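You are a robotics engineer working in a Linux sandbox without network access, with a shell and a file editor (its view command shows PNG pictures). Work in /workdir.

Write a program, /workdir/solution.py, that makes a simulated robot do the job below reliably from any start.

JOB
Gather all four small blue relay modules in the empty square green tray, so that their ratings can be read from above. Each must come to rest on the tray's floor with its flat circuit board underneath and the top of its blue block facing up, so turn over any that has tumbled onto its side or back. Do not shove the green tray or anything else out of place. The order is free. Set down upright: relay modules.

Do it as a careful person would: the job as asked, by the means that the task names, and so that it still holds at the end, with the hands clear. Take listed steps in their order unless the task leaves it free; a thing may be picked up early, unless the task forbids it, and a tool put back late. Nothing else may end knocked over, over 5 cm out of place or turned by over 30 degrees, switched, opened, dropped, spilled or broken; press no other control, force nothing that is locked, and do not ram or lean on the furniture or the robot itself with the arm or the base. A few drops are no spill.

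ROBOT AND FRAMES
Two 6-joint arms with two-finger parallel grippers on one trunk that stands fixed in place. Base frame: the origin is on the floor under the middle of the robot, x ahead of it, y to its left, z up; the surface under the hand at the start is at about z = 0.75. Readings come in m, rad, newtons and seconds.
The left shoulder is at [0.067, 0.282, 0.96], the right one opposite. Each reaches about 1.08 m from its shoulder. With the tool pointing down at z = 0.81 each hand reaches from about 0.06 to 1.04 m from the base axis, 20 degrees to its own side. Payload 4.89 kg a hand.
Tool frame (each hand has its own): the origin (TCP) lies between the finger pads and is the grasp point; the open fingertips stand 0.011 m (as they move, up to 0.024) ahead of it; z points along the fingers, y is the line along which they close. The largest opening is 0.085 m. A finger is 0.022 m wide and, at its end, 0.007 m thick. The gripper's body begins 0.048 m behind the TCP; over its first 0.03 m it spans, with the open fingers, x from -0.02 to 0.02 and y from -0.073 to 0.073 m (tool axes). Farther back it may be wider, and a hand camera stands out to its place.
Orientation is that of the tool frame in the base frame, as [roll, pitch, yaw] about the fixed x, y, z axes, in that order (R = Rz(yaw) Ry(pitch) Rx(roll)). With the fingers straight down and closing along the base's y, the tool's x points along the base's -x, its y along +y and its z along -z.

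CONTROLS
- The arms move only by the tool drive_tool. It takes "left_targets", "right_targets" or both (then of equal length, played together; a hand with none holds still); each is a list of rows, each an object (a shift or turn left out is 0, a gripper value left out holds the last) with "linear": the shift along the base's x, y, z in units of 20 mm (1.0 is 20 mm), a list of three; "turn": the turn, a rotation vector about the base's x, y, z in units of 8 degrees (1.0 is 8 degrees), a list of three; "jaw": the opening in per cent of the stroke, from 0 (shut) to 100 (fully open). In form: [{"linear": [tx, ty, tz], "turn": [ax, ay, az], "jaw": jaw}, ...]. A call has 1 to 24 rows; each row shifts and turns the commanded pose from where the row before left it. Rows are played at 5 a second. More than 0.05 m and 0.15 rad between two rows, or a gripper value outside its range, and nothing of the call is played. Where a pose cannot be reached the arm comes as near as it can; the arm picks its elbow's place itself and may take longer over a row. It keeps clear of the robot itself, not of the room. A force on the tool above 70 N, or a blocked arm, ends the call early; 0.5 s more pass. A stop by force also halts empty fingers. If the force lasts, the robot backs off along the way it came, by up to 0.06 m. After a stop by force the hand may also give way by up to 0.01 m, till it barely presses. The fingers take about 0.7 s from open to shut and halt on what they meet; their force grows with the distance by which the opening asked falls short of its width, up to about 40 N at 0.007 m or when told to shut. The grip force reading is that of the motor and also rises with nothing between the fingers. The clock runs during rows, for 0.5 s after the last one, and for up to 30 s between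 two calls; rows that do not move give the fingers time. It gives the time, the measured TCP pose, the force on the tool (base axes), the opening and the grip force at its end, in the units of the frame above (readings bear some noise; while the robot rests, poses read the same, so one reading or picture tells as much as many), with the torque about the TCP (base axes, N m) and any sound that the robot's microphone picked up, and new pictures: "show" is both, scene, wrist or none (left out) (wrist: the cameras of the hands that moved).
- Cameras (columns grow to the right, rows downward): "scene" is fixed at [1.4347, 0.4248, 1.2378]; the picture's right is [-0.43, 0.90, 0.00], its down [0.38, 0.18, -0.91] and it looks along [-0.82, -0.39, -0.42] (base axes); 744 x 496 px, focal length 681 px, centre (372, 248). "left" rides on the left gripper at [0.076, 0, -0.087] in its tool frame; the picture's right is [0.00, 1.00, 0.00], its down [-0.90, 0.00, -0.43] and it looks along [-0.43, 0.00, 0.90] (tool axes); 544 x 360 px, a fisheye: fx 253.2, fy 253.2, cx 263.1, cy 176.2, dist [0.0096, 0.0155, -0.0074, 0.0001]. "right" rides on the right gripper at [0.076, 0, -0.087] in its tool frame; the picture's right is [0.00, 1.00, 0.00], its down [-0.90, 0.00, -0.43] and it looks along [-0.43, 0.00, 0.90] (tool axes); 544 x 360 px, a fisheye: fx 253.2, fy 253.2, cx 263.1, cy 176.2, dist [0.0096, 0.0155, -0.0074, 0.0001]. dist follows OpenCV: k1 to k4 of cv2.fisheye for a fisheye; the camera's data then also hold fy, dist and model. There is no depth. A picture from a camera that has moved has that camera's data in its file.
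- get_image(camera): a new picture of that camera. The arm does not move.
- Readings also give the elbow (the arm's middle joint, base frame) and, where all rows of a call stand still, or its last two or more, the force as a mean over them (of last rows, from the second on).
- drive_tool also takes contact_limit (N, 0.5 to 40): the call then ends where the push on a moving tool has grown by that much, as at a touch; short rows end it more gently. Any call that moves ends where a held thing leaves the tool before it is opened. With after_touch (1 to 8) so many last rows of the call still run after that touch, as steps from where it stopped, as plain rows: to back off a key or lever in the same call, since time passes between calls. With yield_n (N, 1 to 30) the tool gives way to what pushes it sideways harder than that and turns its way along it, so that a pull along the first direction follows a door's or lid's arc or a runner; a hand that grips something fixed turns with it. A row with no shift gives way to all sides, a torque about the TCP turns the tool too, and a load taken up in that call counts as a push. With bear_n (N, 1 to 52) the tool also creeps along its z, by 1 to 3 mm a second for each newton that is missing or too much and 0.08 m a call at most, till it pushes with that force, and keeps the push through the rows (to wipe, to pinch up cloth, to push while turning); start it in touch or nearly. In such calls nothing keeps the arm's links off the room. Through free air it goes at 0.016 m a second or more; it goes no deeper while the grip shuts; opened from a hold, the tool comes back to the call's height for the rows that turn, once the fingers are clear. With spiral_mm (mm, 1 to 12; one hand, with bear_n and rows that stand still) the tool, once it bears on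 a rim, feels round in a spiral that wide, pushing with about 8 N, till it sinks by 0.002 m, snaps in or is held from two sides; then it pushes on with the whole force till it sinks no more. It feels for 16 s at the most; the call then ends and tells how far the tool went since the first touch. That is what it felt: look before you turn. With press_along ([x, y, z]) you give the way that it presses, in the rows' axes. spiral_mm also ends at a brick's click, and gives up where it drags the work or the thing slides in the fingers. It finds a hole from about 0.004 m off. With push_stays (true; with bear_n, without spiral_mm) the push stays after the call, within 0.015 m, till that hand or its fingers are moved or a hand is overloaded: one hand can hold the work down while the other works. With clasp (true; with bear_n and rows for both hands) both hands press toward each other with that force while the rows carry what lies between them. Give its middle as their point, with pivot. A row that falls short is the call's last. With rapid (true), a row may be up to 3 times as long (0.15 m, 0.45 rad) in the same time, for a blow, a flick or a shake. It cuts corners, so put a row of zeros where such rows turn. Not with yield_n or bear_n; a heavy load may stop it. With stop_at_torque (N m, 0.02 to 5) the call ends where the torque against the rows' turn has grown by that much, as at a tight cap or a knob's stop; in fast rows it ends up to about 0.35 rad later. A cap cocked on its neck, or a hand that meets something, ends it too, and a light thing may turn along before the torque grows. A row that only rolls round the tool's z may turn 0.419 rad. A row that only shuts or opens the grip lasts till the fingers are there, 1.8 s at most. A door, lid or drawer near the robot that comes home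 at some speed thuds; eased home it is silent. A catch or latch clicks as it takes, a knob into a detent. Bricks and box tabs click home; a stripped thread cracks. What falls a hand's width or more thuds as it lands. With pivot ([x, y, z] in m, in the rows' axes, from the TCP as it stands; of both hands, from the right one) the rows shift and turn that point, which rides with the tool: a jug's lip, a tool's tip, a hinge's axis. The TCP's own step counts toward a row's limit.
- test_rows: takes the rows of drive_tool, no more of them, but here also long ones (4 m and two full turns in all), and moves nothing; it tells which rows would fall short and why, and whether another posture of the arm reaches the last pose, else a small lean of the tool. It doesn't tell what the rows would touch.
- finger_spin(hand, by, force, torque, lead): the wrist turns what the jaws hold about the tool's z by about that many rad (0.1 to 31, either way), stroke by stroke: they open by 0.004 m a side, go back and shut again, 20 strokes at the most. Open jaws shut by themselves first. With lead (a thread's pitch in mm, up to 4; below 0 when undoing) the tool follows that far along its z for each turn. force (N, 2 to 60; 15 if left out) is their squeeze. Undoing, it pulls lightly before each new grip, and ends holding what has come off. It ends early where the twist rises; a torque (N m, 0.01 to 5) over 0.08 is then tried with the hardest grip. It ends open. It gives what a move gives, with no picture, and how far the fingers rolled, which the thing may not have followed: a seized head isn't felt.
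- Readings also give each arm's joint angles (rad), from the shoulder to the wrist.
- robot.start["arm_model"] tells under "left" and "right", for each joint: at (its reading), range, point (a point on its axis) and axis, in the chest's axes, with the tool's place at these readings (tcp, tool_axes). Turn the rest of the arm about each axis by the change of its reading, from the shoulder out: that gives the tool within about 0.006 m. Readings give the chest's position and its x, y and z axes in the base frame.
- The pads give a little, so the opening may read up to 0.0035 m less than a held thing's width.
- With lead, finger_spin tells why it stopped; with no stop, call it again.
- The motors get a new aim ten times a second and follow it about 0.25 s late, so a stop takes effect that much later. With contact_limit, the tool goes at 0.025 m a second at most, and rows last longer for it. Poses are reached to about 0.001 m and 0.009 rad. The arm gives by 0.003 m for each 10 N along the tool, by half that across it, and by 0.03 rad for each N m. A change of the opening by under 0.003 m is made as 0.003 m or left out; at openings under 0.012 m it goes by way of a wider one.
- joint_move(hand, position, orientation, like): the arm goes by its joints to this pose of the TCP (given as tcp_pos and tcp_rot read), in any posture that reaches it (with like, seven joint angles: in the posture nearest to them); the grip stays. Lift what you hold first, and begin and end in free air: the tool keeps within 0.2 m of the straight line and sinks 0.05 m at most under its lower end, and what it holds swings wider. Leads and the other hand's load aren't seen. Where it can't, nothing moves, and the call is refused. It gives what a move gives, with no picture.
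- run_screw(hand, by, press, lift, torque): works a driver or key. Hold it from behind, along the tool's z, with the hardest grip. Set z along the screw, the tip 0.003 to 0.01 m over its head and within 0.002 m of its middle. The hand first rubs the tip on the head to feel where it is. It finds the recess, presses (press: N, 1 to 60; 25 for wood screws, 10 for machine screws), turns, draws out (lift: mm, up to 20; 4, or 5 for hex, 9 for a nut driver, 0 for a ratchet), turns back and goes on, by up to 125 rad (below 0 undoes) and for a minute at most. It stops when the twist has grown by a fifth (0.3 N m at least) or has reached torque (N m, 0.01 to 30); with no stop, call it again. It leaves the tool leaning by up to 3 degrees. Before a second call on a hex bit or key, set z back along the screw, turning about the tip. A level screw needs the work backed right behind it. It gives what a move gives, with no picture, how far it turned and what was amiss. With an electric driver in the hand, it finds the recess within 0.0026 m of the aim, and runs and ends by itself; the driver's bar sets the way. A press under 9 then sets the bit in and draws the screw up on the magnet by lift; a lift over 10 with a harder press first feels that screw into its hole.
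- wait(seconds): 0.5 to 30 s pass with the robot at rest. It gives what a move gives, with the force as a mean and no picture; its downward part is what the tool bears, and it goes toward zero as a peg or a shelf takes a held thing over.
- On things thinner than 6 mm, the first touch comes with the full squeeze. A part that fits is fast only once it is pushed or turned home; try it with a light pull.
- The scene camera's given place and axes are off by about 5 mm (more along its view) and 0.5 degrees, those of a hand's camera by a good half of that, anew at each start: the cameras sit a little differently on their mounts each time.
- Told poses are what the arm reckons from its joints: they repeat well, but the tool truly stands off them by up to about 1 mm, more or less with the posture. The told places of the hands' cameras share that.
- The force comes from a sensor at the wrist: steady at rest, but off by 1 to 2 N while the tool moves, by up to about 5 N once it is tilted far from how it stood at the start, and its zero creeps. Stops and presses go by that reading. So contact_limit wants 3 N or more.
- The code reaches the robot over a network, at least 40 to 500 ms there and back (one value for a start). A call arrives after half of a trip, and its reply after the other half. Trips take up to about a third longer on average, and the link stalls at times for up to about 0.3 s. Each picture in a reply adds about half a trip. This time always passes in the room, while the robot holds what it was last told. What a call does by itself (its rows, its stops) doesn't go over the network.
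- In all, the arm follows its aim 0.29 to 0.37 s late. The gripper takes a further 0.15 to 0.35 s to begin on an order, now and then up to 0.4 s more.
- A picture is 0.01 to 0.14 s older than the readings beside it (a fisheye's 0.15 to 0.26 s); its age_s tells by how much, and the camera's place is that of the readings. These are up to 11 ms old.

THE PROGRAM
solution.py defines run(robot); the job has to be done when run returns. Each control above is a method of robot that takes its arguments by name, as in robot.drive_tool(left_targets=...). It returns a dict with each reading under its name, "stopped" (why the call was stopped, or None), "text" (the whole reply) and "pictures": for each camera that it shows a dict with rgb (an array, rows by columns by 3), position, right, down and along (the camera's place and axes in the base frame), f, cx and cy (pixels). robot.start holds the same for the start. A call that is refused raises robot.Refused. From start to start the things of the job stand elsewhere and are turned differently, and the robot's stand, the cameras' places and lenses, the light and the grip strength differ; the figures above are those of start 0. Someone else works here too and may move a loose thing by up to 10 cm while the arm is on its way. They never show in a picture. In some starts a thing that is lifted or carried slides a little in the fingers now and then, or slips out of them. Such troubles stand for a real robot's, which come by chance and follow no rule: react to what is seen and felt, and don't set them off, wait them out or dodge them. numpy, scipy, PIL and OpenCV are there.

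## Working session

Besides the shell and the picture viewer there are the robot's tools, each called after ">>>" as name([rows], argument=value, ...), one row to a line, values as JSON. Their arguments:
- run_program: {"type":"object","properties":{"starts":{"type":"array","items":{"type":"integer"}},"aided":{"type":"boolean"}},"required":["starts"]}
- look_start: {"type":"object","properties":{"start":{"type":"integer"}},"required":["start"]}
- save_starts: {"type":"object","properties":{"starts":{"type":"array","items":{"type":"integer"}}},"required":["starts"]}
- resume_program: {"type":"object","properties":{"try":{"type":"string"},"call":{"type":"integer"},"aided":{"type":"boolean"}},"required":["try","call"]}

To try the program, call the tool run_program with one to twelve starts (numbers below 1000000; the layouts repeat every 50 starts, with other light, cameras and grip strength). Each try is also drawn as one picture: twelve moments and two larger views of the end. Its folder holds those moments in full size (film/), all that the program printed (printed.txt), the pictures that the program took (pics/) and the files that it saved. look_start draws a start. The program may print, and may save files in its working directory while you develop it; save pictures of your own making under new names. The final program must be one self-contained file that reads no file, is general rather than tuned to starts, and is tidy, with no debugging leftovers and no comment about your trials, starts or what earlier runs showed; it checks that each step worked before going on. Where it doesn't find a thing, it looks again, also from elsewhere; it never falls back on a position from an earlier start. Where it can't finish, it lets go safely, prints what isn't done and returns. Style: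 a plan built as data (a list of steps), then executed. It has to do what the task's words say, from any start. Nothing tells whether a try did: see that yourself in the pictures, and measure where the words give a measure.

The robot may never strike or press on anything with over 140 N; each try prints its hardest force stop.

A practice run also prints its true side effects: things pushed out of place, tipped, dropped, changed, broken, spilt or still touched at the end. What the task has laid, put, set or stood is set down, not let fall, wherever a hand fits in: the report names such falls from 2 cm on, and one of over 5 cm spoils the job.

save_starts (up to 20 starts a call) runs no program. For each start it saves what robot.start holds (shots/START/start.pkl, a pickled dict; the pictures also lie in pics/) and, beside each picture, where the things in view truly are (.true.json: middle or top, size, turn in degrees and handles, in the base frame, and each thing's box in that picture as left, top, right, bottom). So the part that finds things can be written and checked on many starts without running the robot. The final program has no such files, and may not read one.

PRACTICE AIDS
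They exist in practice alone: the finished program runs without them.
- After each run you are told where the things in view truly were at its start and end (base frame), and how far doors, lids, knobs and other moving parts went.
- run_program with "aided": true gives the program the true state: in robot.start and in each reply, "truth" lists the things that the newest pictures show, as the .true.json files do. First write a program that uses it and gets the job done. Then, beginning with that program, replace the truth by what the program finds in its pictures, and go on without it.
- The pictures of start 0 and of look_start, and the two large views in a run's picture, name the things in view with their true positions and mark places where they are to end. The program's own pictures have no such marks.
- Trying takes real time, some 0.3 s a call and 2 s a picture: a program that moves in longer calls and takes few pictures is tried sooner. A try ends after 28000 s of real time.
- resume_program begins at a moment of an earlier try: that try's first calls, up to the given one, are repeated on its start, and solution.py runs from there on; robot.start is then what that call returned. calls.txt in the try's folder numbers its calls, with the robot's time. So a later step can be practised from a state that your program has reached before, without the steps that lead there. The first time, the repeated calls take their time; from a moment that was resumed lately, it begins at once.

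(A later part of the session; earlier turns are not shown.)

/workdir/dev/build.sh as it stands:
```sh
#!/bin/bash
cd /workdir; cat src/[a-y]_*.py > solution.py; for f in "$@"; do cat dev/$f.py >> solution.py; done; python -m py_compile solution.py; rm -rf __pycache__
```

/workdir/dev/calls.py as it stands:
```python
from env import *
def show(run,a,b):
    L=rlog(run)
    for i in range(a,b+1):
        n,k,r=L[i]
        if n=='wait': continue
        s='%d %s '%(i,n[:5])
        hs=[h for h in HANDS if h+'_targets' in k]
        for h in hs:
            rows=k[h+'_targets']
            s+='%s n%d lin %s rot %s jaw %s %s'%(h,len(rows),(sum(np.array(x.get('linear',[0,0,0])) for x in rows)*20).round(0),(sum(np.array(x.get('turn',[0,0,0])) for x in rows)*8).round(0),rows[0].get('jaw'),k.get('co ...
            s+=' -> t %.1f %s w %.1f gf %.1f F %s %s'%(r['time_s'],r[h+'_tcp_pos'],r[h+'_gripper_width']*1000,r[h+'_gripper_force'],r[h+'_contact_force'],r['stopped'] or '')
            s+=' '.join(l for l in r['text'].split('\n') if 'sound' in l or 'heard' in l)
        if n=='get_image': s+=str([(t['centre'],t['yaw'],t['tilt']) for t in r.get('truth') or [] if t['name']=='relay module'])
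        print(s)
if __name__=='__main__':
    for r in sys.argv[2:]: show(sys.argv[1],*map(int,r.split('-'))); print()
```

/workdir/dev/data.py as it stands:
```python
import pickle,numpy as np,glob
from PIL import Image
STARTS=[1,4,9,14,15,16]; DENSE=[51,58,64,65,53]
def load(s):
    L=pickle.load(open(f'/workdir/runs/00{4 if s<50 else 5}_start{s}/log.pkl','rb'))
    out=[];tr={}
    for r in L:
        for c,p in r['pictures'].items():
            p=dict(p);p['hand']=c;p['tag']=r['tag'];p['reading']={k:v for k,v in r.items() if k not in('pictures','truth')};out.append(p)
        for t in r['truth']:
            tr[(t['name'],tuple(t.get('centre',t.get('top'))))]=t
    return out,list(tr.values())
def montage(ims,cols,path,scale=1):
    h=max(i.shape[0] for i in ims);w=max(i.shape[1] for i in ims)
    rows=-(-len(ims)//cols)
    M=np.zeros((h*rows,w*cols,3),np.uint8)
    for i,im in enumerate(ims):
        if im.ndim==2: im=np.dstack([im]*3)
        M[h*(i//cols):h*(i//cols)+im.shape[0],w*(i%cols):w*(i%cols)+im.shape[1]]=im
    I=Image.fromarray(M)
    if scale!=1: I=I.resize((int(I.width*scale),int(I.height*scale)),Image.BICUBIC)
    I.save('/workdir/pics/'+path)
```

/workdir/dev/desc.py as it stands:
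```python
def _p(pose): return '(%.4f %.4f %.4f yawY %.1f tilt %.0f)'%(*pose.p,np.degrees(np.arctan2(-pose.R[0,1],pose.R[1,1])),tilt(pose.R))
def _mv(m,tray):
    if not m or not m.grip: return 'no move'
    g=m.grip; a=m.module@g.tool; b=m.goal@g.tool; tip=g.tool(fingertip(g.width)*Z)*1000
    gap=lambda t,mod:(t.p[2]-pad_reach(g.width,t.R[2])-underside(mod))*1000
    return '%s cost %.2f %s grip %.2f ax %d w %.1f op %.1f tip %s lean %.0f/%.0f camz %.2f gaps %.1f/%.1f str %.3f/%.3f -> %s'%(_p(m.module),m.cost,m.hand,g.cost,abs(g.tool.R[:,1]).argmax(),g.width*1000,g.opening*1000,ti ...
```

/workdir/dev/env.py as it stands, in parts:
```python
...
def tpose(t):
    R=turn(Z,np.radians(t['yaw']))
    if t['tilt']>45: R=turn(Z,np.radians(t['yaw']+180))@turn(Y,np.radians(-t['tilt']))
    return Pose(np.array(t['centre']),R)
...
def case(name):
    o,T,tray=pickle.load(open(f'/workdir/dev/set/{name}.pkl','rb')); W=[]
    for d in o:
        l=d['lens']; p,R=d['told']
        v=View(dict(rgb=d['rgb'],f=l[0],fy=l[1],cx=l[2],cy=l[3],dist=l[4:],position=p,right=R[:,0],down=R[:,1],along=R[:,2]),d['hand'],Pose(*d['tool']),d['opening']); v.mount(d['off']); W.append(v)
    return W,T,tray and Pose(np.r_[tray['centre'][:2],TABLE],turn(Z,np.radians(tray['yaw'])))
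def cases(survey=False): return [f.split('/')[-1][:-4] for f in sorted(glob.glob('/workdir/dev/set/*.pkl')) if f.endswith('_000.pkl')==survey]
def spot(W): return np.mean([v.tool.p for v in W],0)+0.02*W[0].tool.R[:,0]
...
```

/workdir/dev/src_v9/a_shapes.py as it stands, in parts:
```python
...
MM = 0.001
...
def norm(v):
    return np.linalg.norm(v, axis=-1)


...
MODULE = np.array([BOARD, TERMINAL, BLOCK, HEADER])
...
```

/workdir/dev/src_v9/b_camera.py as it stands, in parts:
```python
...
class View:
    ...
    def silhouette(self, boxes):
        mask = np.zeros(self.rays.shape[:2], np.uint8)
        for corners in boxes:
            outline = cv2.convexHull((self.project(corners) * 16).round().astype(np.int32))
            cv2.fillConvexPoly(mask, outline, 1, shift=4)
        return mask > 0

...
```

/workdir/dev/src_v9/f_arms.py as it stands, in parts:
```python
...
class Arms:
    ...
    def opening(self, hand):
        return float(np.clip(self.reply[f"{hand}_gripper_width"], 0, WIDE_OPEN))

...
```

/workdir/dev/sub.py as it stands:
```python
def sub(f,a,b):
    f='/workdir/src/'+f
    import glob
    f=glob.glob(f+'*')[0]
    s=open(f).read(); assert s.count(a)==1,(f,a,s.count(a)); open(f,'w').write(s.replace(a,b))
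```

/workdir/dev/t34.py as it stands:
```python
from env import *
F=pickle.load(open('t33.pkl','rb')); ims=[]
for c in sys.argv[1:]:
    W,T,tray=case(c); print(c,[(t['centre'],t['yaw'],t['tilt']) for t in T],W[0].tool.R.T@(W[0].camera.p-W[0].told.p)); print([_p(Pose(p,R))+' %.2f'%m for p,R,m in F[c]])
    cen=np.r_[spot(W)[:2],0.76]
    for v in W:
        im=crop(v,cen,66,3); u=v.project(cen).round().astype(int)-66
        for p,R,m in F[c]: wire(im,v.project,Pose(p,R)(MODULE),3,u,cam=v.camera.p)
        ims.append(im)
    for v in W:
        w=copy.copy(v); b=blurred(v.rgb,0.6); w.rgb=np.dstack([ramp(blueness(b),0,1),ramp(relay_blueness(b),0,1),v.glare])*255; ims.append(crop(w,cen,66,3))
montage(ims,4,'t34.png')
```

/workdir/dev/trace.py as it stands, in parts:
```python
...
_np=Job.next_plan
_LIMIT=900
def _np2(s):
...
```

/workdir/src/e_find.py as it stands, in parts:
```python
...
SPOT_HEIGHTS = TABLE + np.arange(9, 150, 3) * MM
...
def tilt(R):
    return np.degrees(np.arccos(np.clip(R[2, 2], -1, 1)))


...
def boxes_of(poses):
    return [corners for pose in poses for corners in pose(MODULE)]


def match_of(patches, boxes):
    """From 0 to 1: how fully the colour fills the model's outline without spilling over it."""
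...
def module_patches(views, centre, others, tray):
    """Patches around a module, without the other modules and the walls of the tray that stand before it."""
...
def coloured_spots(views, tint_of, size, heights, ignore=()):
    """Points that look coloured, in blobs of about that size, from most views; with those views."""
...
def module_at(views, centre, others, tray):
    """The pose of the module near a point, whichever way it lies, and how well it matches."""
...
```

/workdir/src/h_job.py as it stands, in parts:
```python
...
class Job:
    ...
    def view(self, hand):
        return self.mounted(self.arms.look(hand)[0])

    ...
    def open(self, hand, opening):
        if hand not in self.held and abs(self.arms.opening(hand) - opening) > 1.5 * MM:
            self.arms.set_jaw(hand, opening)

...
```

```bash
cd /workdir/dev && export OMP_NUM_THREADS=1; python calls.py 016_start12 376-380 | cut -c1-220; python calls.py 016_start5 420-424 | cut -c1-220; grep MOVE ../runs/016_start12/notes.txt | awk '$1>350 && $1<400' | cut -c1-220;  grep MOVE ../runs/016_start5/notes.txt | awk '$1>400 && $1<445' | cut -c1-220; python calls.py 016_start66 643-648 | cut -c1-220; python - <<'E'
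import re,glob
import numpy as np
for f in sorted(glob.glob('/workdir/runs/016*/notes.txt')):
    for l in open(f):
        m=re.search(r'module_at .*tilt (\d+)\) m ([\d.]+) err \[(.*)\] yaw (\S+) tilt (\d+)',l)
        if m and float(m[2])>0.5 and (np.linalg.norm(np.array(m[3].split(),float))>5.5 or abs(int(m[1])-int(m[5]))>7): print(f[14:27],l.strip()[:150])
        m=re.search(r'track mod.* m ([\d.]+)',l)
        if m and float(m[1])<0.72: print(f[14:27],l.strip()[:150])
E
```

```text
376 get_i [([0.67, 0.174, 0.761], -47.0, 0), ([0.606, 0.011, 0.758], -139.0, 94), ([0.682, 0.143, 0.76], -65.0, 94), ([0.637, 0.144, 0.761], 132.0, 0)]
377 drive left n1 lin [1. 1. 0.] rot [-0. -0.  1.] jaw None  -> t 636.2 [0.6917, 0.1282, 0.805] w 46.4 gf 0.0 F [-0.7, 0.3, 1.5] 
378 drive left n12 lin [  0.   0. -28.] rot [-0.  0. -0.] jaw None 4.0 -> t 639.4 [0.6913, 0.1285, 0.7775] w 46.4 gf 0.1 F [-0.9, 0.4, 1.6] 
379 drive left n1 lin [0 0 0] rot [0 0 0] jaw 0.0  -> t 640.8 [0.6913, 0.1285, 0.7777] w 30.8 gf 35.1 F [-0.7, 0.4, 2.5] 
380 drive left n1 lin [0 0 0] rot [0 0 0] jaw 54.11764705882352  -> t 642.2 [0.6913, 0.1285, 0.7776] w 46.4 gf 0.1 F [-1.1, 0.3, 1.8] 

420 get_i [([0.841, -0.177, 0.762], -51.0, 0), ([0.668, 0.239, 0.761], 135.0, 0), ([0.679, 0.2, 0.76], 131.0, 94), ([0.636, 0.208, 0.761], 135.0, 0)]
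421 drive left n1 lin [ 2. -0.  0.] rot [-0.  0.  2.] jaw None  -> t 697.1 [0.6911, 0.1863, 0.8047] w 54.3 gf 0.0 F [0.6, 0.2, -0.7] 
422 drive left n12 lin [  0.   0. -28.] rot [-0.  0. -0.] jaw None 4.0 -> t 700.3 [0.6911, 0.1864, 0.7773] w 54.0 gf 0.0 F [0.4, -0.4, -0.2] 
423 drive left n1 lin [0 0 0] rot [0 0 0] jaw 0.0  -> t 702.6 [0.6912, 0.1864, 0.7773] w 30.8 gf 27.9 F [0.3, 0.0, 0.0] 
424 drive left n1 lin [0 0 0] rot [0 0 0] jaw 63.529411764705884  -> t 704.0 [0.6912, 0.1864, 0.7774] w 53.7 gf 0.0 F [0.4, 0.1, 0.0] 

 369   608 MOVE (0.6848 0.1408 0.7601 yawY 115.1 tilt 94) cost -3.18 left grip 6.01 ax 1 w 39.0 op 46.0 tip [ 0.4  0.  -0.6] lean 42/52 camz -0.67 gaps 1.2/-0.5 str 0.734/0.402 -> (0.6750 0.2650 0.7587 yawY 120.0 tilt 0)
 396   660 MOVE (0.6830 0.1424 0.7601 yawY 115.6 tilt 94) cost -1.76 left grip 6.01 ax 1 w 39.0 op 46.0 tip [ 0.4  0.  -0.6] lean 42/52 camz -0.67 gaps 1.2/-0.5 str 0.732/0.402 -> (0.6750 0.2650 0.7587 yawY 120.0 tilt 0)
 413   665 MOVE (0.6797 0.1974 0.7601 yawY -48.0 tilt 94) cost -4.60 left grip 5.11 ax 1 w 39.0 op 54.0 tip [-0.4  0.  -0.6] lean 42/52 camz -0.67 gaps 1.2/-0.5 str 0.730/0.442 -> (0.7050 0.3700 0.7587 yawY -60.0 tilt 0)
 440   722 MOVE (0.6805 0.2000 0.7601 yawY -45.8 tilt 94) cost -3.22 left grip 0.64 ax 1 w 39.0 op 54.0 tip [ 2.5  0.  -0.5] lean 5/5 camz 0.09 gaps 4.7/4.7 str 0.569/0.560 -> (0.7050 0.3700 0.7581 yawY -0.0 tilt 94)
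643 get_i [([0.608, 0.197, 0.767], -133.0, 40), ([0.628, 0.151, 0.761], -45.0, 0), ([0.631, 0.209, 0.761], 125.0, 0), ([0.597, 0.17, 0.761], 137.0, 0)]
644 drive left n1 lin [ 0. -1. -0.] rot [0. 0. 2.] jaw None  -> t 979.0 [0.61, 0.1975, 0.8324] w 30.0 gf 0.1 F [0.2, 0.2, 0.4] 
645 drive left n1 lin [0 0 0] rot [0 0 0] jaw 0.0  -> t 980.5 [0.6097, 0.1967, 0.8323] w 0.0 gf 26.0 F [0.2, 0.1, 0.2] 
646 drive left n24 lin [  0.   0. -35.] rot [ 0. -0. -0.] jaw None 4.0 -> t 986.0 [0.6097, 0.1968, 0.7991] w 0.0 gf 26.5 F [0.0, -0.2, 0.0] 
647 drive left n1 lin [ 0.  0. -2.] rot [0. 0. 0.] jaw None 4.0 -> t 986.9 [0.6095, 0.1965, 0.7973] w 0.0 gf 26.8 F [0.1, -0.1, 0.3] 
648 drive left n4 lin [ 0.  0. 28.] rot [ 0. -0. -0.] jaw None  -> t 988.4 [0.6094, 0.1966, 0.8252] w 0.0 gf 26.6 F [0.3, 0.0, 0.1] 

016_start111/ 286   468    module_at (0.7193 0.1170 0.7608 yawY -49.1 tilt 79) m 0.72 err [-0.7  1.   0.8] yaw 132 tilt 94
016_start111/ 536   932    module_at (0.7036 0.0576 0.7643 yawY 142.1 tilt 26) m 0.72 err [1.6 2.6 3.3] yaw 137 tilt 0
016_start12/n 103   150    track mod d [0.6 4.3 0. ] 1.1deg m 0.00 err [62.2 11.5 -0.3] yaw 177 tilt 0
016_start5/no 282   455    track mod d [2.1 4.  0. ] 0.8deg m 0.00 err [-72.1 -32.3  -0.3] yaw 150 tilt 0
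016_start66/n 286   418    track mod d [0.3 3.6 0. ] 2.1deg m 0.00 err [-76.1   7.   -0.3] yaw 177 tilt 0
016_start66/n 636   945    module_at (0.6239 0.2072 0.7643 yawY -60.0 tilt 20) m 0.63 err [-7.1 -1.8  3.3] yaw 125 tilt 0
016_start66/n 663  1003    module_at (0.6281 0.2082 0.7624 yawY -53.9 tilt 11) m 0.60 err [-5.9 -2.8  1.4] yaw 129 tilt 0
016_start66/n 663  1003    module_at (0.6377 0.2142 0.7640 yawY 131.6 tilt 0) m 0.81 err [3.7 3.2 3. ] yaw 129 tilt 0
```

```bash
cd /workdir/dev && export OMP_NUM_THREADS=1; python - <<'E'
from sub import sub
sub('h_','if abs(self.arms.opening(hand) - grip.width) > 3.5 * MM:','if not 0.7 * grip.width < self.arms.opening(hand) < grip.width + 3.5 * MM:')
E
python t33.py 014_ 016_ > t33.out 2>&1; cut -c1-200 t33.out
```

```text
[0.67 0.8  0.87 0.92]
014_start111_254 2s | e2.3 t0/0 y-0 m0.76
016_start111_253 2s | e1.9 t0/0 y-0 m0.74
016_start111_470 13s | BAD e8.0 t29/146 y-99 m0.80 | e1.2 t0/0 y-0 m0.85 | BAD e14.3 t0/146 y81 m0.80 | e1.2 t0/0 y0 m0.89
016_start12_216 3s | BAD e2.6 t171/171 y-180 m0.95 | e2.6 t0/0 y-1 m0.91
014_start111_000 37s | e2.1 t0/0 y0 m0.68 | e2.3 t94/94 y-1 m0.90 | e0.7 t0/0 y-0 m0.92 | e0.7 t0/0 y-1 m0.85
016_start111_000 36s | e1.7 t0/0 y1 m0.67 | e0.3 t94/94 y-1 m0.90 | e0.9 t0/0 y-0 m0.92 | e0.9 t0/0 y-1 m0.85
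016_start12_000 4s | e1.8 t0/0 y1 m0.78 | e1.4 t94/94 y-0 m0.93 | e1.1 t0/0 y-0 m0.95 | e1.4 t0/0 y1 m0.94
186 cases 7 bad; mean s 3.5
```

```bash
cd /workdir/dev && export OMP_NUM_THREADS=1; awk '$1>=465 && $1<=600' ../runs/016_start111/notes.txt | grep "module_at\|MOVE\|!!\|close" | cut -c1-200; python t34.py 016_start111_470 016_start111_253
```

```text
 470   808    module_at (0.7023 0.0549 0.7607 yawY 136.7 tilt 0) m 0.83 err [ 0.3 -1.1 -0.3] yaw 137 tilt 0
 470   808    module_at (0.6639 0.0801 0.7607 yawY -44.7 tilt 0) m 0.64 err [ 0.9 -0.9 -0.3] yaw -45 tilt 0
 470   808    module_at (0.6948 0.1102 0.7607 yawY -44.7 tilt 0) m 0.94 err [ 0.8 -0.8 -0.3] yaw -45 tilt 0
 470   808    module_at (0.6725 0.0636 0.7687 yawY 133.8 tilt 28) m 0.93 err [ 0.5 -1.4 -0.3] yaw 135 tilt 29
 470   808    module_at (0.6638 0.0802 0.7607 yawY -45.4 tilt 0) m 0.92 err [ 0.8 -0.8 -0.3] yaw -45 tilt 0
 470   808    module_at (0.7023 0.0549 0.7607 yawY 136.7 tilt 0) m 0.85 err [ 0.3 -1.1 -0.3] yaw 137 tilt 0
 470   808 MOVE (0.6725 0.0636 0.7687 yawY 133.8 tilt 28) cost -1.21 left grip 0.34 ax 1 w 30.3 op 45.3 tip [-1.4 -2.7 -2.5] lean 28/1 camz -0.02 gaps 3.1/6.0 str 0.645/0.614 -> (0.7500 0.2200 0.7587 
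 479   838 close left tcp [0.6808 0.0712 0.786 ] w 30.8 F [1.4, -1.6, 1.1] 
 503   874    module_at (0.7498 0.2192 0.7587 yawY 179.9 tilt 0) m 0.93 err [ 0.8 -0.8 -0.3] yaw -180 tilt 0
 503   874 MOVE (0.7498 0.2192 0.7587 yawY 179.9 tilt 0) cost 4.25 left grip 0.16 ax 1 w 30.3 op 45.3 tip [ 1.5 -2.7 -3.5] lean 0/0 camz 0.00 gaps 5.2/5.2 str 0.607/0.610 -> (0.0040 -0.0042 0.0107 yaw
 513   900 close left tcp [0.7472 0.2223 0.7785] w 30.8 F [0.3, -1.3, 0.7] 
 536   932    module_at (0.6947 0.1102 0.7607 yawY -44.8 tilt 0) m 0.87 err [ 0.7 -0.8 -0.3] yaw -45 tilt 0
 536   932    module_at (0.6638 0.0800 0.7607 yawY -44.9 tilt 0) m 0.93 err [ 0.8 -1.  -0.3] yaw -45 tilt 0
 536   932    module_at (0.7036 0.0576 0.7643 yawY 142.1 tilt 26) m 0.72 err [1.6 2.6 3.3] yaw 137 tilt 0
 536   932    module_at (0.7184 0.0799 0.7638 yawY -32.8 tilt 166) m 0.93 err [ 0.4 -1.1 -0.2] yaw 147 tilt 167
 536   932    module_at (0.7020 0.0545 0.7607 yawY 136.7 tilt 0) m 0.87 err [ 0.  -0.5 -0.3] yaw 137 tilt 0
 536   932    module_at (0.6947 0.1102 0.7607 yawY -44.8 tilt 0) m 0.94 err [ 0.7 -0.8 -0.3] yaw -45 tilt 0
 536   932 MOVE (0.7184 0.0799 0.7638 yawY -32.8 tilt 166) cost -0.30 left grip 1.26 ax 0 w 17.0 op 24.0 tip [0.  3.1 2.4] lean 12/2 camz 0.21 gaps 5.6/5.5 str 0.645/0.602 -> (0.7500 0.2200 0.7583 yaw
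 545   961 close left tcp [0.7222 0.0851 0.7849] w 17.2 F [0.9, -1.4, 1.1] 
 569  1000    module_at (0.7534 0.2185 0.7583 yawY -89.8 tilt 180) m 0.98 err [ 0.4 -0.5 -0.7] yaw 90 tilt 180
 569  1000 MOVE (0.7534 0.2185 0.7583 yawY -89.8 tilt 180) cost -6.22 left grip 2.32 ax 1 w 39.0 op 54.0 tip [-1.7  0.   1.1] lean 33/53 camz -0.54 gaps 1.2/0.9 str 0.667/0.514 -> (0.7500 0.2200 0.758
 579  1020 close left tcp [0.7531 0.204  0.7761] w 39.4 F [0.9, 1.0, 0.4] 
016_start111_470 [([0.672, 0.065, 0.769], 135.0, 29), ([0.702, 0.056, 0.761], 137.0, 0), ([0.663, 0.081, 0.761], -45.0, 0), ([0.694, 0.111, 0.761], -45.0, 0)] [ 0.     -0.0003 -0.0009]
['(0.6948 0.1102 0.7607 yawY -44.7 tilt 0) 0.89', '(0.7023 0.0549 0.7607 yawY 136.7 tilt 0) 0.85', '(0.6731 0.0725 0.7665 yawY -154.6 tilt 146) 0.80']
016_start111_253 [([0.876, -0.283, 0.762], -51.0, 0), ([0.642, -0.025, 0.758], -139.0, 94), ([0.672, 0.102, 0.761], -45.0, 0), ([0.703, 0.133, 0.761], -45.0, 0)] [ 0.      0.0018 -0.0009]
['(0.8752 -0.2846 0.7613 yawY -51.2 tilt 0) 0.74']
```

View /workdir/pics/a.png

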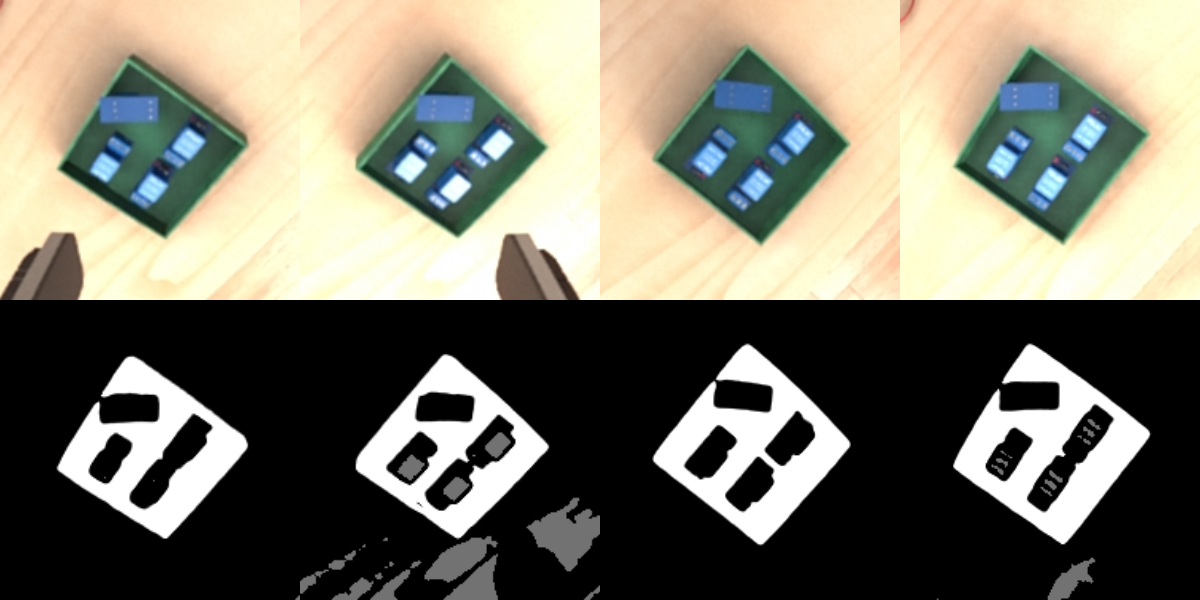

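```bash
cd /workdir/dev && export OMP_NUM_THREADS=1; cat > t44.py <<'E'
from env import *
ims=[]
for c in sys.argv[1:]:
    W,T,tray=case(c); t=min(T,key=lambda t:norm((spot(W)-t['centre'])[:2]))
    pose,m=module_at(W,np.array(t['centre']),[],tray); print(c,m)
    P=module_patches(W,pose.p,[],tray); print(match_of(P,pose(MODULE)))
    for p in P[:3]: ims.append(cv2.resize(p.view.rgb[p.window],(200,200),interpolation=cv2.INTER_CUBIC))
    for p in P[:3]: ims.append(cv2.resize((np.dstack([p.likely,p.likely,p.silhouette(pose(MODULE))])*255).astype(np.uint8),(200,200),interpolation=0))
montage(ims,6,'b.png')
E
python t44.py 016_start111_253 016_start5_559
```

```text
016_start111_253 0.7394165575135936
0.739416388551566
016_start5_559 0.8729074643858005
0.8729072330098123
```

View /workdir/pics/b.png

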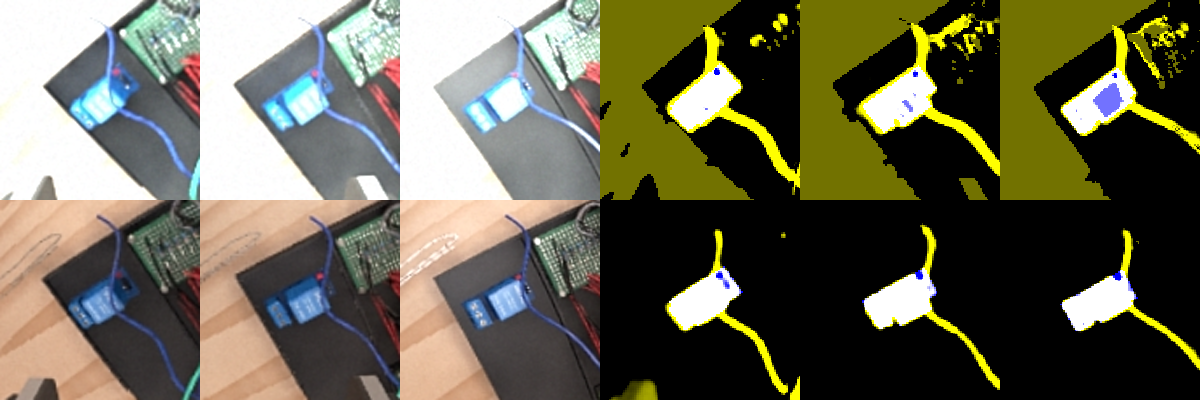

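```bash
cd /workdir/dev && export OMP_NUM_THREADS=1; cat > t45.py <<'E'
from env import *
from multiprocessing import Pool
def one(c):
    W,T,tray=case(c); K=[tpose(t) for t in T]; out=[]
    for point,showing in coloured_spots(W,relay_blueness,17*MM,SPOT_HEIGHTS,boxes_of(K))[:6]:
        if all(norm(point-k.p)>0.04 for k in K) and (len(W)>4 or norm((point-spot(W))[:2])<0.1):
            pose,m=module_at(showing,point,K,tray)
            if m>0.5: out.append((round(float(m),2),c,_p(pose),(pose.p-tray.p)[:2].round(2).tolist() if tray else None))
    return out
if __name__=='__main__':
    for C in ([c for c in cases() if c.startswith('011') or c.startswith('007')],cases(True)):
        R=sorted(sum(Pool(2).map(one,C,1),[]))
        for r in R[-7:]: print(r)
        print(flush=True)
E
timeout 570 python t45.py
```

```text
(0.5, '011_start111_235', '(0.9382 -0.3060 0.7890 yawY -120.1 tilt 66)', None)
(0.69, '011_start111_195', '(0.6719 -0.5635 0.7561 yawY 172.5 tilt 85)', None)

(0.63, '008_start15_000', '(0.6000 -0.4934 0.7581 yawY 172.1 tilt 94)', [-0.03, -0.67])
(0.63, '011_start113_000', '(0.6002 -0.4959 0.7581 yawY 173.4 tilt 94)', [-0.03, -0.67])
(0.63, '014_start2_000', '(0.5990 -0.4933 0.7581 yawY 172.8 tilt 94)', [-0.03, -0.67])
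(0.66, '011_start103_000', '(0.6383 -0.5303 0.7567 yawY 179.8 tilt 70)', [-0.03, -0.67])
(0.67, '014_start111_000', '(0.6720 -0.5603 0.7593 yawY -19.2 tilt 73)', [-0.03, -0.67])
(0.71, '016_start12_000', '(0.9446 0.1954 0.7825 yawY -134.3 tilt 172)', [0.28, 0.05])
(0.71, '016_start12_000', '(0.9447 0.1954 0.7825 yawY -134.3 tilt 172)', [0.28, 0.05])
```

```bash
cd /workdir/dev && python - <<'E'
from sub import sub
sub('e_','''    return pose, match if height > -8 * MM else 0.0
''','''    if tilt(pose.R) < 10:  # most modules stand upright, so that pose needs less proof
        match *= 1.07
    return pose, match if height > -8 * MM else 0.0
''')
sub('e_','0.88, 0.72, 0.62, 0.5','0.88, 0.74, 0.62, 0.5')
E
sed -i 's/^_LIMIT=900/_LIMIT=1400/' trace.py; ./build.sh desc trace rec
```

```text
(no output)
```

>>> run_program(starts=[203,204,206,208,210,213], aided=true)

```text
start 203: the program ran to its end; ended at 515 s after 333 calls; force stops 0; side effects: none; picture: runs/019_start203/film.png
truly, at the start (base frame, m): relay module middle [0.841, -0.247, 0.762], turned -51.0 degrees; pin tray top [0.665, 0.142, 0.752], turned -135.0 degrees; relay module middle [0.606, 0.011, 0.758], turned -139.0 degrees; relay module middle [0.767, 0.35, 0.759], turned -164.0 degrees; relay module middle [0.396, 0.055, 0.759], turned 136.0 degrees; pulse dial middle [0.604, -0.165, 0.805], turned to -60.0 degrees (shut -120.0, open 120.0); fuse carrier middle [0.637, -0.213, 0.813], turned -135.0 degrees; fire button middle [0.628, -0.129, 0.797], slid to -0.0 (shut 0.0, open 0.002); auto switch middle [0.652, -0.104, 0.8], turned to 8.0 degrees (shut 8.0, open -8.0); arm switch middle [0.677, -0.08, 0.8], turned to 8.0 degrees (shut 8.0, open -8.0); driver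 power plug middle [0.726, -0.126, 0.817], turned -135.0 degrees; coil driver middle [0.654, -0.145, 0.781], turned -135.0 degrees; pliers handle middle [0.607, -0.303, 0.755], turned to 0.0 degrees (shut 0.0, open 30.0); power lead middle [0.748, -0.057, 0.788]; power lead middle [0.754, -0.049, 0.786]; long-nose pliers middle [0.575, -0.315, 0.755], turned 139.0 degrees
truly, at the end (base frame, m): relay module middle [0.695, 0.145, 0.761], turned -45.0 degrees; pin tray top [0.665, 0.142, 0.752], turned -135.0 degrees; relay module middle [0.663, 0.113, 0.761], turned 135.0 degrees; relay module middle [0.636, 0.137, 0.761], turned -45.0 degrees; relay module middle [0.668, 0.17, 0.761], turned 135.0 degrees; steel ball middle [0.514, -0.614, 0.798], turned -135.0 degrees; taped coil middle [0.517, -0.59, 0.789], turned -98.0 degrees; speckled track curve middle [0.554, -0.724, 0.787], turned -135.0 degrees; sensor wire middle [0.46, -0.393, 0.754]; sensor wire middle [0.468, -0.393, 0.755]; charcoal track curve middle [0.596, -0.471, 0.783], turned -135.0 degrees; coil lead middle [0.489, -0.38, 0.754]; jumper wire middle [0.657, -0.605, 0.796]; coil lead middle [0.478, -0.373, 0.752]; jumper wire middle [0.669, -0.622, 0.799]; usb plug middle [0.634, -0.53, 0.759], turned 5.0 degrees
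truly, parts that move: pulse dial turns from -120 (shut) to 120 (open) degrees: -60 at the start, -60 to -60 on the way, -60 at the end; fire button slides from 0 (shut) to 2 (open) mm: -0 at the start, -0 to -0 on the way, -0 at the end; auto switch turns from 8 (shut) to -8 (open) degrees: 8 at the start, 8 to 8 on the way, 8 at the end; arm switch turns from 8 (shut) to -8 (open) degrees: 8 at the start, 8 to 8 on the way, 8 at the end; pliers handle turns from 0 (shut) to 30 (open) degrees: 0 at the start, 0 to 0 on the way, 0 at the end; volts dial turns from -120 (shut) to 120 (open) degrees: 0 at the start, 0 to 0 on the way, 0 at the end; supply power switch turns from 8 (shut) to -8 (open) degrees: 8 at the start, 8 to 8 on the way, 8 at the end; front long box flap turns from 0 (shut) to 190 (open) degrees: 229 at the start, 229 to 229 on the way, 229 at the end
All four relay modules stand upright in the tray.

start 204: the program ran to its end; ended at 759 s after 422 calls; force stops 0; side effects: none; picture: runs/019_start204/film.png
truly, at the start (base frame, m): relay module middle [0.841, -0.247, 0.762], turned -51.0 degrees; pin tray top [0.665, 0.142, 0.752], turned -135.0 degrees; relay module middle [0.606, 0.011, 0.758], turned -139.0 degrees; relay module middle [0.882, 0.311, 0.759], turned -70.0 degrees; relay module middle [0.407, 0.023, 0.759], turned -30.0 degrees; fuse carrier middle [0.637, -0.213, 0.813], turned -135.0 degrees; usb cable middle [0.661, -0.354, 0.782]; pulse dial middle [0.604, -0.165, 0.805], turned to -60.0 degrees (shut -120.0, open 120.0); driver power plug middle [0.726, -0.126, 0.817], turned -135.0 degrees; sensor wire middle [0.732, -0.357, 0.773]; sensor wire middle [0.729, -0.359, 0.773]; pliers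 handle middle [0.607, -0.303, 0.755], turned to 0.0 degrees (shut 0.0, open 30.0); fire button middle [0.628, -0.129, 0.797], slid to -0.0 (shut 0.0, open 0.002); two-pin connector middle [0.642, -0.346, 0.752], turned -136.0 degrees; coil driver middle [0.654, -0.145, 0.781], turned -135.0 degrees; pin tray middle [0.665, 0.142, 0.76], turned -135.0 degrees
truly, at the end (base frame, m): relay module middle [0.693, 0.145, 0.761], turned -45.0 degrees; pin tray top [0.665, 0.142, 0.752], turned -135.0 degrees; relay module middle [0.665, 0.169, 0.761], turned -45.0 degrees; relay module middle [0.661, 0.114, 0.761], turned -46.0 degrees; relay module middle [0.635, 0.14, 0.761], turned -45.0 degrees; coil lead middle [0.483, -0.566, 0.796]; steel ball middle [0.514, -0.614, 0.798], turned -135.0 degrees; taped coil middle [0.517, -0.59, 0.789], turned -98.0 degrees; speckled track curve middle [0.554, -0.724, 0.787], turned -135.0 degrees; sensor wire middle [0.46, -0.393, 0.754]; sensor wire middle [0.468, -0.393, 0.755]; charcoal track curve middle [0.596, -0.471, 0.783], turned -135.0 degrees; coil lead middle [0.489, -0.38, 0.754]; coil lead middle [0.478, -0.373, 0.752]; jumper wire middle [0.669, -0.622, 0.799]; usb plug middle [0.634, -0.53, 0.759], turned 5.0 degrees
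truly, parts that move: pulse dial turns from -120 (shut) to 120 (open) degrees: -60 at the start, -60 to -60 on the way, -60 at the end; pliers handle turns from 0 (shut) to 30 (open) degrees: 0 at the start, 0 to 0 on the way, 0 at the end; fire button slides from 0 (shut) to 2 (open) mm: -0 at the start, -0 to -0 on the way, -0 at the end; auto switch turns from 8 (shut) to -8 (open) degrees: 8 at the start, 8 to 8 on the way, 8 at the end; arm switch turns from 8 (shut) to -8 (open) degrees: 8 at the start, 8 to 8 on the way, 8 at the end; volts dial turns from -120 (shut) to 120 (open) degrees: 0 at the start, 0 to 0 on the way, 0 at the end; supply power switch turns from 8 (shut) to -8 (open) degrees: 8 at the start, 8 to 8 on the way, 8 at the end; front long box flap turns from 0 (shut) to 190 (open) degrees: 229 at the start, 229 to 229 on the way, 229 at the end
centre_over_module: the module doesn't show where it was
set_down: the module slipped out of the fingers
All four relay modules stand upright in the tray.

start 206: the program ran to its end; ended at 657 s after 367 calls; force stops 0; side effects: none; picture: runs/019_start206/film.png
truly, at the start (base frame, m): relay module middle [0.841, -0.247, 0.762], turned -51.0 degrees; pin tray top [0.665, 0.142, 0.752], turned -135.0 degrees; relay module middle [0.606, 0.011, 0.758], turned -139.0 degrees; relay module middle [0.89, 0.352, 0.759], turned 134.0 degrees; relay module middle [0.511, -0.067, 0.759], turned 125.0 degrees; fuse carrier middle [0.637, -0.213, 0.813], turned -135.0 degrees; pulse dial middle [0.604, -0.165, 0.805], turned to -60.0 degrees (shut -120.0, open 120.0); usb cable middle [0.661, -0.354, 0.782]; driver power plug middle [0.726, -0.126, 0.817], turned -135.0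 degrees; fire button middle [0.628, -0.129, 0.797], slid to -0.0 (shut 0.0, open 0.002); auto switch middle [0.652, -0.104, 0.8], turned to 8.0 degrees (shut 8.0, open -8.0); pliers handle middle [0.607, -0.303, 0.755], turned to 0.0 degrees (shut 0.0, open 30.0); sensor wire middle [0.729, -0.359, 0.773]; sensor wire middle [0.732, -0.357, 0.773]; coil driver middle [0.654, -0.145, 0.781], turned -135.0 degrees; long-nose pliers middle [0.575, -0.315, 0.755], turned 139.0 degrees
truly, at the end (base frame, m): relay module middle [0.669, 0.172, 0.761], turned -45.0 degrees; pin tray top [0.665, 0.142, 0.752], turned -135.0 degrees; relay module middle [0.693, 0.145, 0.761], turned -45.0 degrees; relay module middle [0.661, 0.115, 0.761], turned 135.0 degrees; relay module middle [0.637, 0.14, 0.761], turned 135.0 degrees; coil lead middle [0.483, -0.566, 0.796]; steel ball middle [0.514, -0.614, 0.798], turned -135.0 degrees; taped coil middle [0.517, -0.59, 0.789], turned -98.0 degrees; speckled track curve middle [0.554, -0.724, 0.787], turned -135.0 degrees; sensor wire middle [0.46, -0.393, 0.754]; sensor wire middle [0.468, -0.393, 0.755]; charcoal track curve middle [0.596, -0.471, 0.783], turned -135.0 degrees; coil lead middle [0.489, -0.38, 0.754]; jumper wire middle [0.657, -0.605, 0.796]; coil lead middle [0.478, -0.373, 0.752]; jumper wire middle [0.669, -0.622, 0.799]
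truly, parts that move: pulse dial turns from -120 (shut) to 120 (open) degrees: -60 at the start, -60 to -60 on the way, -60 at the end; fire button slides from 0 (shut) to 2 (open) mm: -0 at the start, -0 to -0 on the way, -0 at the end; auto switch turns from 8 (shut) to -8 (open) degrees: 8 at the start, 8 to 8 on the way, 8 at the end; pliers handle turns from 0 (shut) to 30 (open) degrees: 0 at the start, 0 to 0 on the way, 0 at the end; arm switch turns from 8 (shut) to -8 (open) degrees: 8 at the start, 8 to 8 on the way, 8 at the end; volts dial turns from -120 (shut) to 120 (open) degrees: 0 at the start, 0 to 0 on the way, 0 at the end; supply power switch turns from 8 (shut) to -8 (open) degrees: 8 at the start, 8 to 8 on the way, 8 at the end; front long box flap turns from 0 (shut) to 190 (open) degrees: 229 at the start, 229 to 229 on the way, 229 at the end
centre_over_module: the module doesn't show where it was
All four relay modules stand upright in the tray.

start 208: the program ran to its end; ended at 582 s after 339 calls; force stops 0; side effects: none; picture: runs/019_start208/film.png
truly, at the start (base frame, m): relay module middle [0.77, -0.247, 0.762], turned -51.0 degrees; pin tray top [0.594, 0.142, 0.752], turned -135.0 degrees; relay module middle [0.536, 0.011, 0.758], turned -139.0 degrees; relay module middle [0.631, 0.326, 0.759], turned -137.0 degrees; relay module middle [0.372, -0.105, 0.759], turned -180.0 degrees; driver power plug middle [0.656, -0.126, 0.817], turned -135.0 degrees; fuse carrier middle [0.566, -0.213, 0.813], turned -135.0 degrees; auto switch middle [0.582, -0.104, 0.8], turned to 8.0 degrees (shut 8.0, open -8.0); pulse dial middle [0.533, -0.165, 0.805], turned to -60.0 degrees (shut -120.0,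 open 120.0); arm switch middle [0.606, -0.08, 0.8], turned to 8.0 degrees (shut 8.0, open -8.0); fire button middle [0.557, -0.129, 0.797], slid to -0.0 (shut 0.0, open 0.002); coil driver middle [0.583, -0.145, 0.781], turned -135.0 degrees; paper clip middle [0.72, -0.237, 0.75], turned -135.0 degrees; power lead middle [0.678, -0.057, 0.788]; power lead middle [0.684, -0.049, 0.786]; sensor wire middle [0.662, -0.357, 0.773]
truly, at the end (base frame, m): relay module middle [0.591, 0.113, 0.761], turned -45.0 degrees; pin tray top [0.594, 0.142, 0.752], turned -135.0 degrees; relay module middle [0.624, 0.145, 0.761], turned 135.0 degrees; relay module middle [0.598, 0.17, 0.761], turned -45.0 degrees; relay module middle [0.566, 0.139, 0.761], turned 135.0 degrees; steel ball middle [0.443, -0.614, 0.798], turned -135.0 degrees; taped coil middle [0.447, -0.59, 0.789], turned -98.0 degrees; sensor wire middle [0.511, -0.611, 0.792]; sensor wire middle [0.51, -0.624, 0.791]; speckled track curve middle [0.483, -0.724, 0.787], turned -135.0 degrees; jumper wire middle [0.586, -0.605, 0.796]; charcoal track curve middle [0.525, -0.471, 0.783], turned -135.0 degrees; jumper wire middle [0.598, -0.622, 0.799]; jumper wire middle [0.601, -0.61, 0.791]; usb plug middle [0.563, -0.53, 0.759], turned 5.0 degrees; controller board middle [0.568, -0.583, 0.757], turned 5.0 degrees
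truly, parts that move: auto switch turns from 8 (shut) to -8 (open) degrees: 8 at the start, 8 to 8 on the way, 8 at the end; pulse dial turns from -120 (shut) to 120 (open) degrees: -60 at the start, -60 to -60 on the way, -60 at the end; arm switch turns from 8 (shut) to -8 (open) degrees: 8 at the start, 8 to 8 on the way, 8 at the end; fire button slides from 0 (shut) to 2 (open) mm: -0 at the start, -0 to -0 on the way, -0 at the end; pliers handle turns from 0 (shut) to 30 (open) degrees: 0 at the start, 0 to 0 on the way, 0 at the end; volts dial turns from -120 (shut) to 120 (open) degrees: 0 at the start, 0 to 0 on the way, 0 at the end; supply power switch turns from 8 (shut) to -8 (open) degrees: 8 at the start, 8 to 8 on the way, 8 at the end; front long box flap turns from 0 (shut) to 190 (open) degrees: 229 at the start, 229 to 229 on the way, 229 at the end
All four relay modules stand upright in the tray.

start 210: the program ran to its end; ended at 527 s after 318 calls; force stops 0; side effects: none; picture: runs/019_start210/film.png
truly, at the start (base frame, m): relay module middle [0.876, -0.212, 0.762], turned -51.0 degrees; pin tray top [0.7, 0.177, 0.752], turned -135.0 degrees; relay module middle [0.642, 0.046, 0.758], turned -139.0 degrees; relay module middle [0.984, 0.349, 0.759], turned 52.0 degrees; relay module middle [0.565, -0.059, 0.759], turned 57.0 degrees; fuse carrier middle [0.672, -0.177, 0.813], turned -135.0 degrees; pulse dial middle [0.639, -0.13, 0.805], turned to -60.0 degrees (shut -120.0, open 120.0); fire button middle [0.663, -0.093, 0.797], slid to -0.0 (shut 0.0, open 0.002); pin tray middle [0.7, 0.177, 0.76], turned -135.0 degrees; auto switch middle [0.688, -0.068, 0.8], turned to 8.0 degrees (shut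 8.0, open -8.0); coil driver middle [0.689, -0.11, 0.781], turned -135.0 degrees; pliers handle middle [0.642, -0.268, 0.755], turned to 0.0 degrees (shut 0.0, open 30.0); driver power plug middle [0.762, -0.091, 0.817], turned -135.0 degrees; arm switch middle [0.712, -0.044, 0.8], turned to 8.0 degrees (shut 8.0, open -8.0); long-nose pliers middle [0.61, -0.28, 0.755], turned 139.0 degrees; coil lead middle [0.513, -0.337, 0.752]
truly, at the end (base frame, m): relay module middle [0.703, 0.207, 0.761], turned -45.0 degrees; pin tray top [0.7, 0.177, 0.752], turned -135.0 degrees; relay module middle [0.697, 0.15, 0.761], turned 135.0 degrees; relay module middle [0.729, 0.18, 0.761], turned 135.0 degrees; relay module middle [0.673, 0.175, 0.761], turned 135.0 degrees; coil lead middle [0.519, -0.531, 0.796]; steel ball middle [0.549, -0.579, 0.798], turned -135.0 degrees; taped coil middle [0.552, -0.555, 0.789], turned -98.0 degrees; speckled track curve middle [0.589, -0.689, 0.787], turned -135.0 degrees; sensor wire middle [0.496, -0.358, 0.754]; sensor wire middle [0.504, -0.358, 0.755]; charcoal track curve middle [0.631, -0.436, 0.783], turned -135.0 degrees; jumper wire middle [0.692, -0.569, 0.796]; coil lead middle [0.524, -0.345, 0.754]; coil lead middle [0.513, -0.337, 0.752]; jumper wire middle [0.704, -0.587, 0.799]
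truly, parts that move: pulse dial turns from -120 (shut) to 120 (open) degrees: -60 at the start, -60 to -60 on the way, -60 at the end; fire button slides from 0 (shut) to 2 (open) mm: -0 at the start, -0 to -0 on the way, -0 at the end; auto switch turns from 8 (shut) to -8 (open) degrees: 8 at the start, 8 to 8 on the way, 8 at the end; pliers handle turns from 0 (shut) to 30 (open) degrees: 0 at the start, 0 to 0 on the way, 0 at the end; arm switch turns from 8 (shut) to -8 (open) degrees: 8 at the start, 8 to 8 on the way, 8 at the end; volts dial turns from -120 (shut) to 120 (open) degrees: 0 at the start, 0 to 0 on the way, 0 at the end; supply power switch turns from 8 (shut) to -8 (open) degrees: 8 at the start, 8 to 8 on the way, 8 at the end; front long box flap turns from 0 (shut) to 190 (open) degrees: 229 at the start, 229 to 229 on the way, 229 at the end
All four relay modules stand upright in the tray.

start 213: the program ran to its end; ended at 663 s after 362 calls; force stops 0; side effects: none; picture: runs/019_start213/film.png
truly, at the start (base frame, m): relay module middle [0.806, -0.212, 0.762], turned -51.0 degrees; pin tray top [0.629, 0.177, 0.752], turned -135.0 degrees; relay module middle [0.571, 0.046, 0.758], turned -139.0 degrees; relay module middle [0.707, 0.413, 0.759], turned 146.0 degrees; relay module middle [0.397, -0.118, 0.759], turned 11.0 degrees; steel ball middle [0.478, -0.579, 0.798], turned -135.0 degrees; coil lead middle [0.448, -0.531, 0.796]; taped coil middle [0.482, -0.555, 0.789], turned -98.0 degrees; speckled track curve middle [0.518, -0.689, 0.787], turned -135.0 degrees; pin tray middle [0.629, 0.177, 0.76], turned -135.0 degrees; jumper wire middle [0.621, -0.569, 0.796]; jumper wire middle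 [0.633, -0.587, 0.799]; jumper wire middle [0.636, -0.575, 0.791]; charcoal track curve middle [0.56, -0.436, 0.783], turned -135.0 degrees; controller board middle [0.603, -0.548, 0.757], turned 5.0 degrees; sensor circuit board middle [0.852, 0.173, 0.758], turned -135.0 degrees
truly, at the end (base frame, m): relay module middle [0.66, 0.18, 0.761], turned -45.0 degrees; pin tray top [0.629, 0.177, 0.752], turned -135.0 degrees; relay module middle [0.629, 0.147, 0.761], turned 136.0 degrees; relay module middle [0.603, 0.172, 0.761], turned 135.0 degrees; relay module middle [0.634, 0.203, 0.761], turned 135.0 degrees; coil lead middle [0.448, -0.531, 0.796]; steel ball middle [0.478, -0.579, 0.798], turned -135.0 degrees; taped coil middle [0.482, -0.555, 0.789], turned -98.0 degrees; speckled track curve middle [0.518, -0.689, 0.787], turned -135.0 degrees; jumper wire middle [0.621, -0.569, 0.796]; jumper wire middle [0.633, -0.587, 0.799]; charcoal track curve middle [0.56, -0.436, 0.783], turned -135.0 degrees; jumper wire middle [0.636, -0.575, 0.791]; controller board middle [0.603, -0.548, 0.757], turned 5.0 degrees; usb plug middle [0.598, -0.494, 0.759], turned 5.0 degrees; sensor wire middle [0.425, -0.358, 0.754]
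truly, parts that move: pulse dial turns from -120 (shut) to 120 (open) degrees: -60 at the start, -60 to -60 on the way, -60 at the end; fire button slides from 0 (shut) to 2 (open) mm: -0 at the start, -0 to -0 on the way, -0 at the end; auto switch turns from 8 (shut) to -8 (open) degrees: 8 at the start, 8 to 8 on the way, 8 at the end; arm switch turns from 8 (shut) to -8 (open) degrees: 8 at the start, 8 to 8 on the way, 8 at the end; pliers handle turns from 0 (shut) to 30 (open) degrees: 0 at the start, 0 to 0 on the way, 0 at the end; volts dial turns from -120 (shut) to 120 (open) degrees: 0 at the start, 0 to 0 on the way, 0 at the end; supply power switch turns from 8 (shut) to -8 (open) degrees: 8 at the start, 8 to 8 on the way, 8 at the end; front long box flap turns from 0 (shut) to 190 (open) degrees: 229 at the start, 229 to 229 on the way, 229 at the end
carry: the module slipped out of the fingers
All four relay modules stand upright in the tray.
```

```bash
cd /workdir; cp -r src dev/src_v10; wc -l src/*; cat dev/build.sh; ls runs | tail -20
```

```text
  135 src/a_shapes.py
   87 src/b_camera.py
  140 src/c_fit.py
   84 src/d_stereo.py
  244 src/e_find.py
  107 src/f_arms.py
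  282 src/g_plan.py
  451 src/h_job.py
 1530 total
#!/bin/bash
cd /workdir; cat src/[a-y]_*.py > solution.py; for f in "$@"; do cat dev/$f.py >> solution.py; done; python -m py_compile solution.py; rm -rf __pycache__
013_start160
013_start161
013_start166
014_start111
014_start2
014_start66
014_start7
015_start111
016_start111
016_start12
016_start5
016_start66
017_start111
018_start5
019_start203
019_start204
019_start206
019_start208
019_start210
019_start213
```

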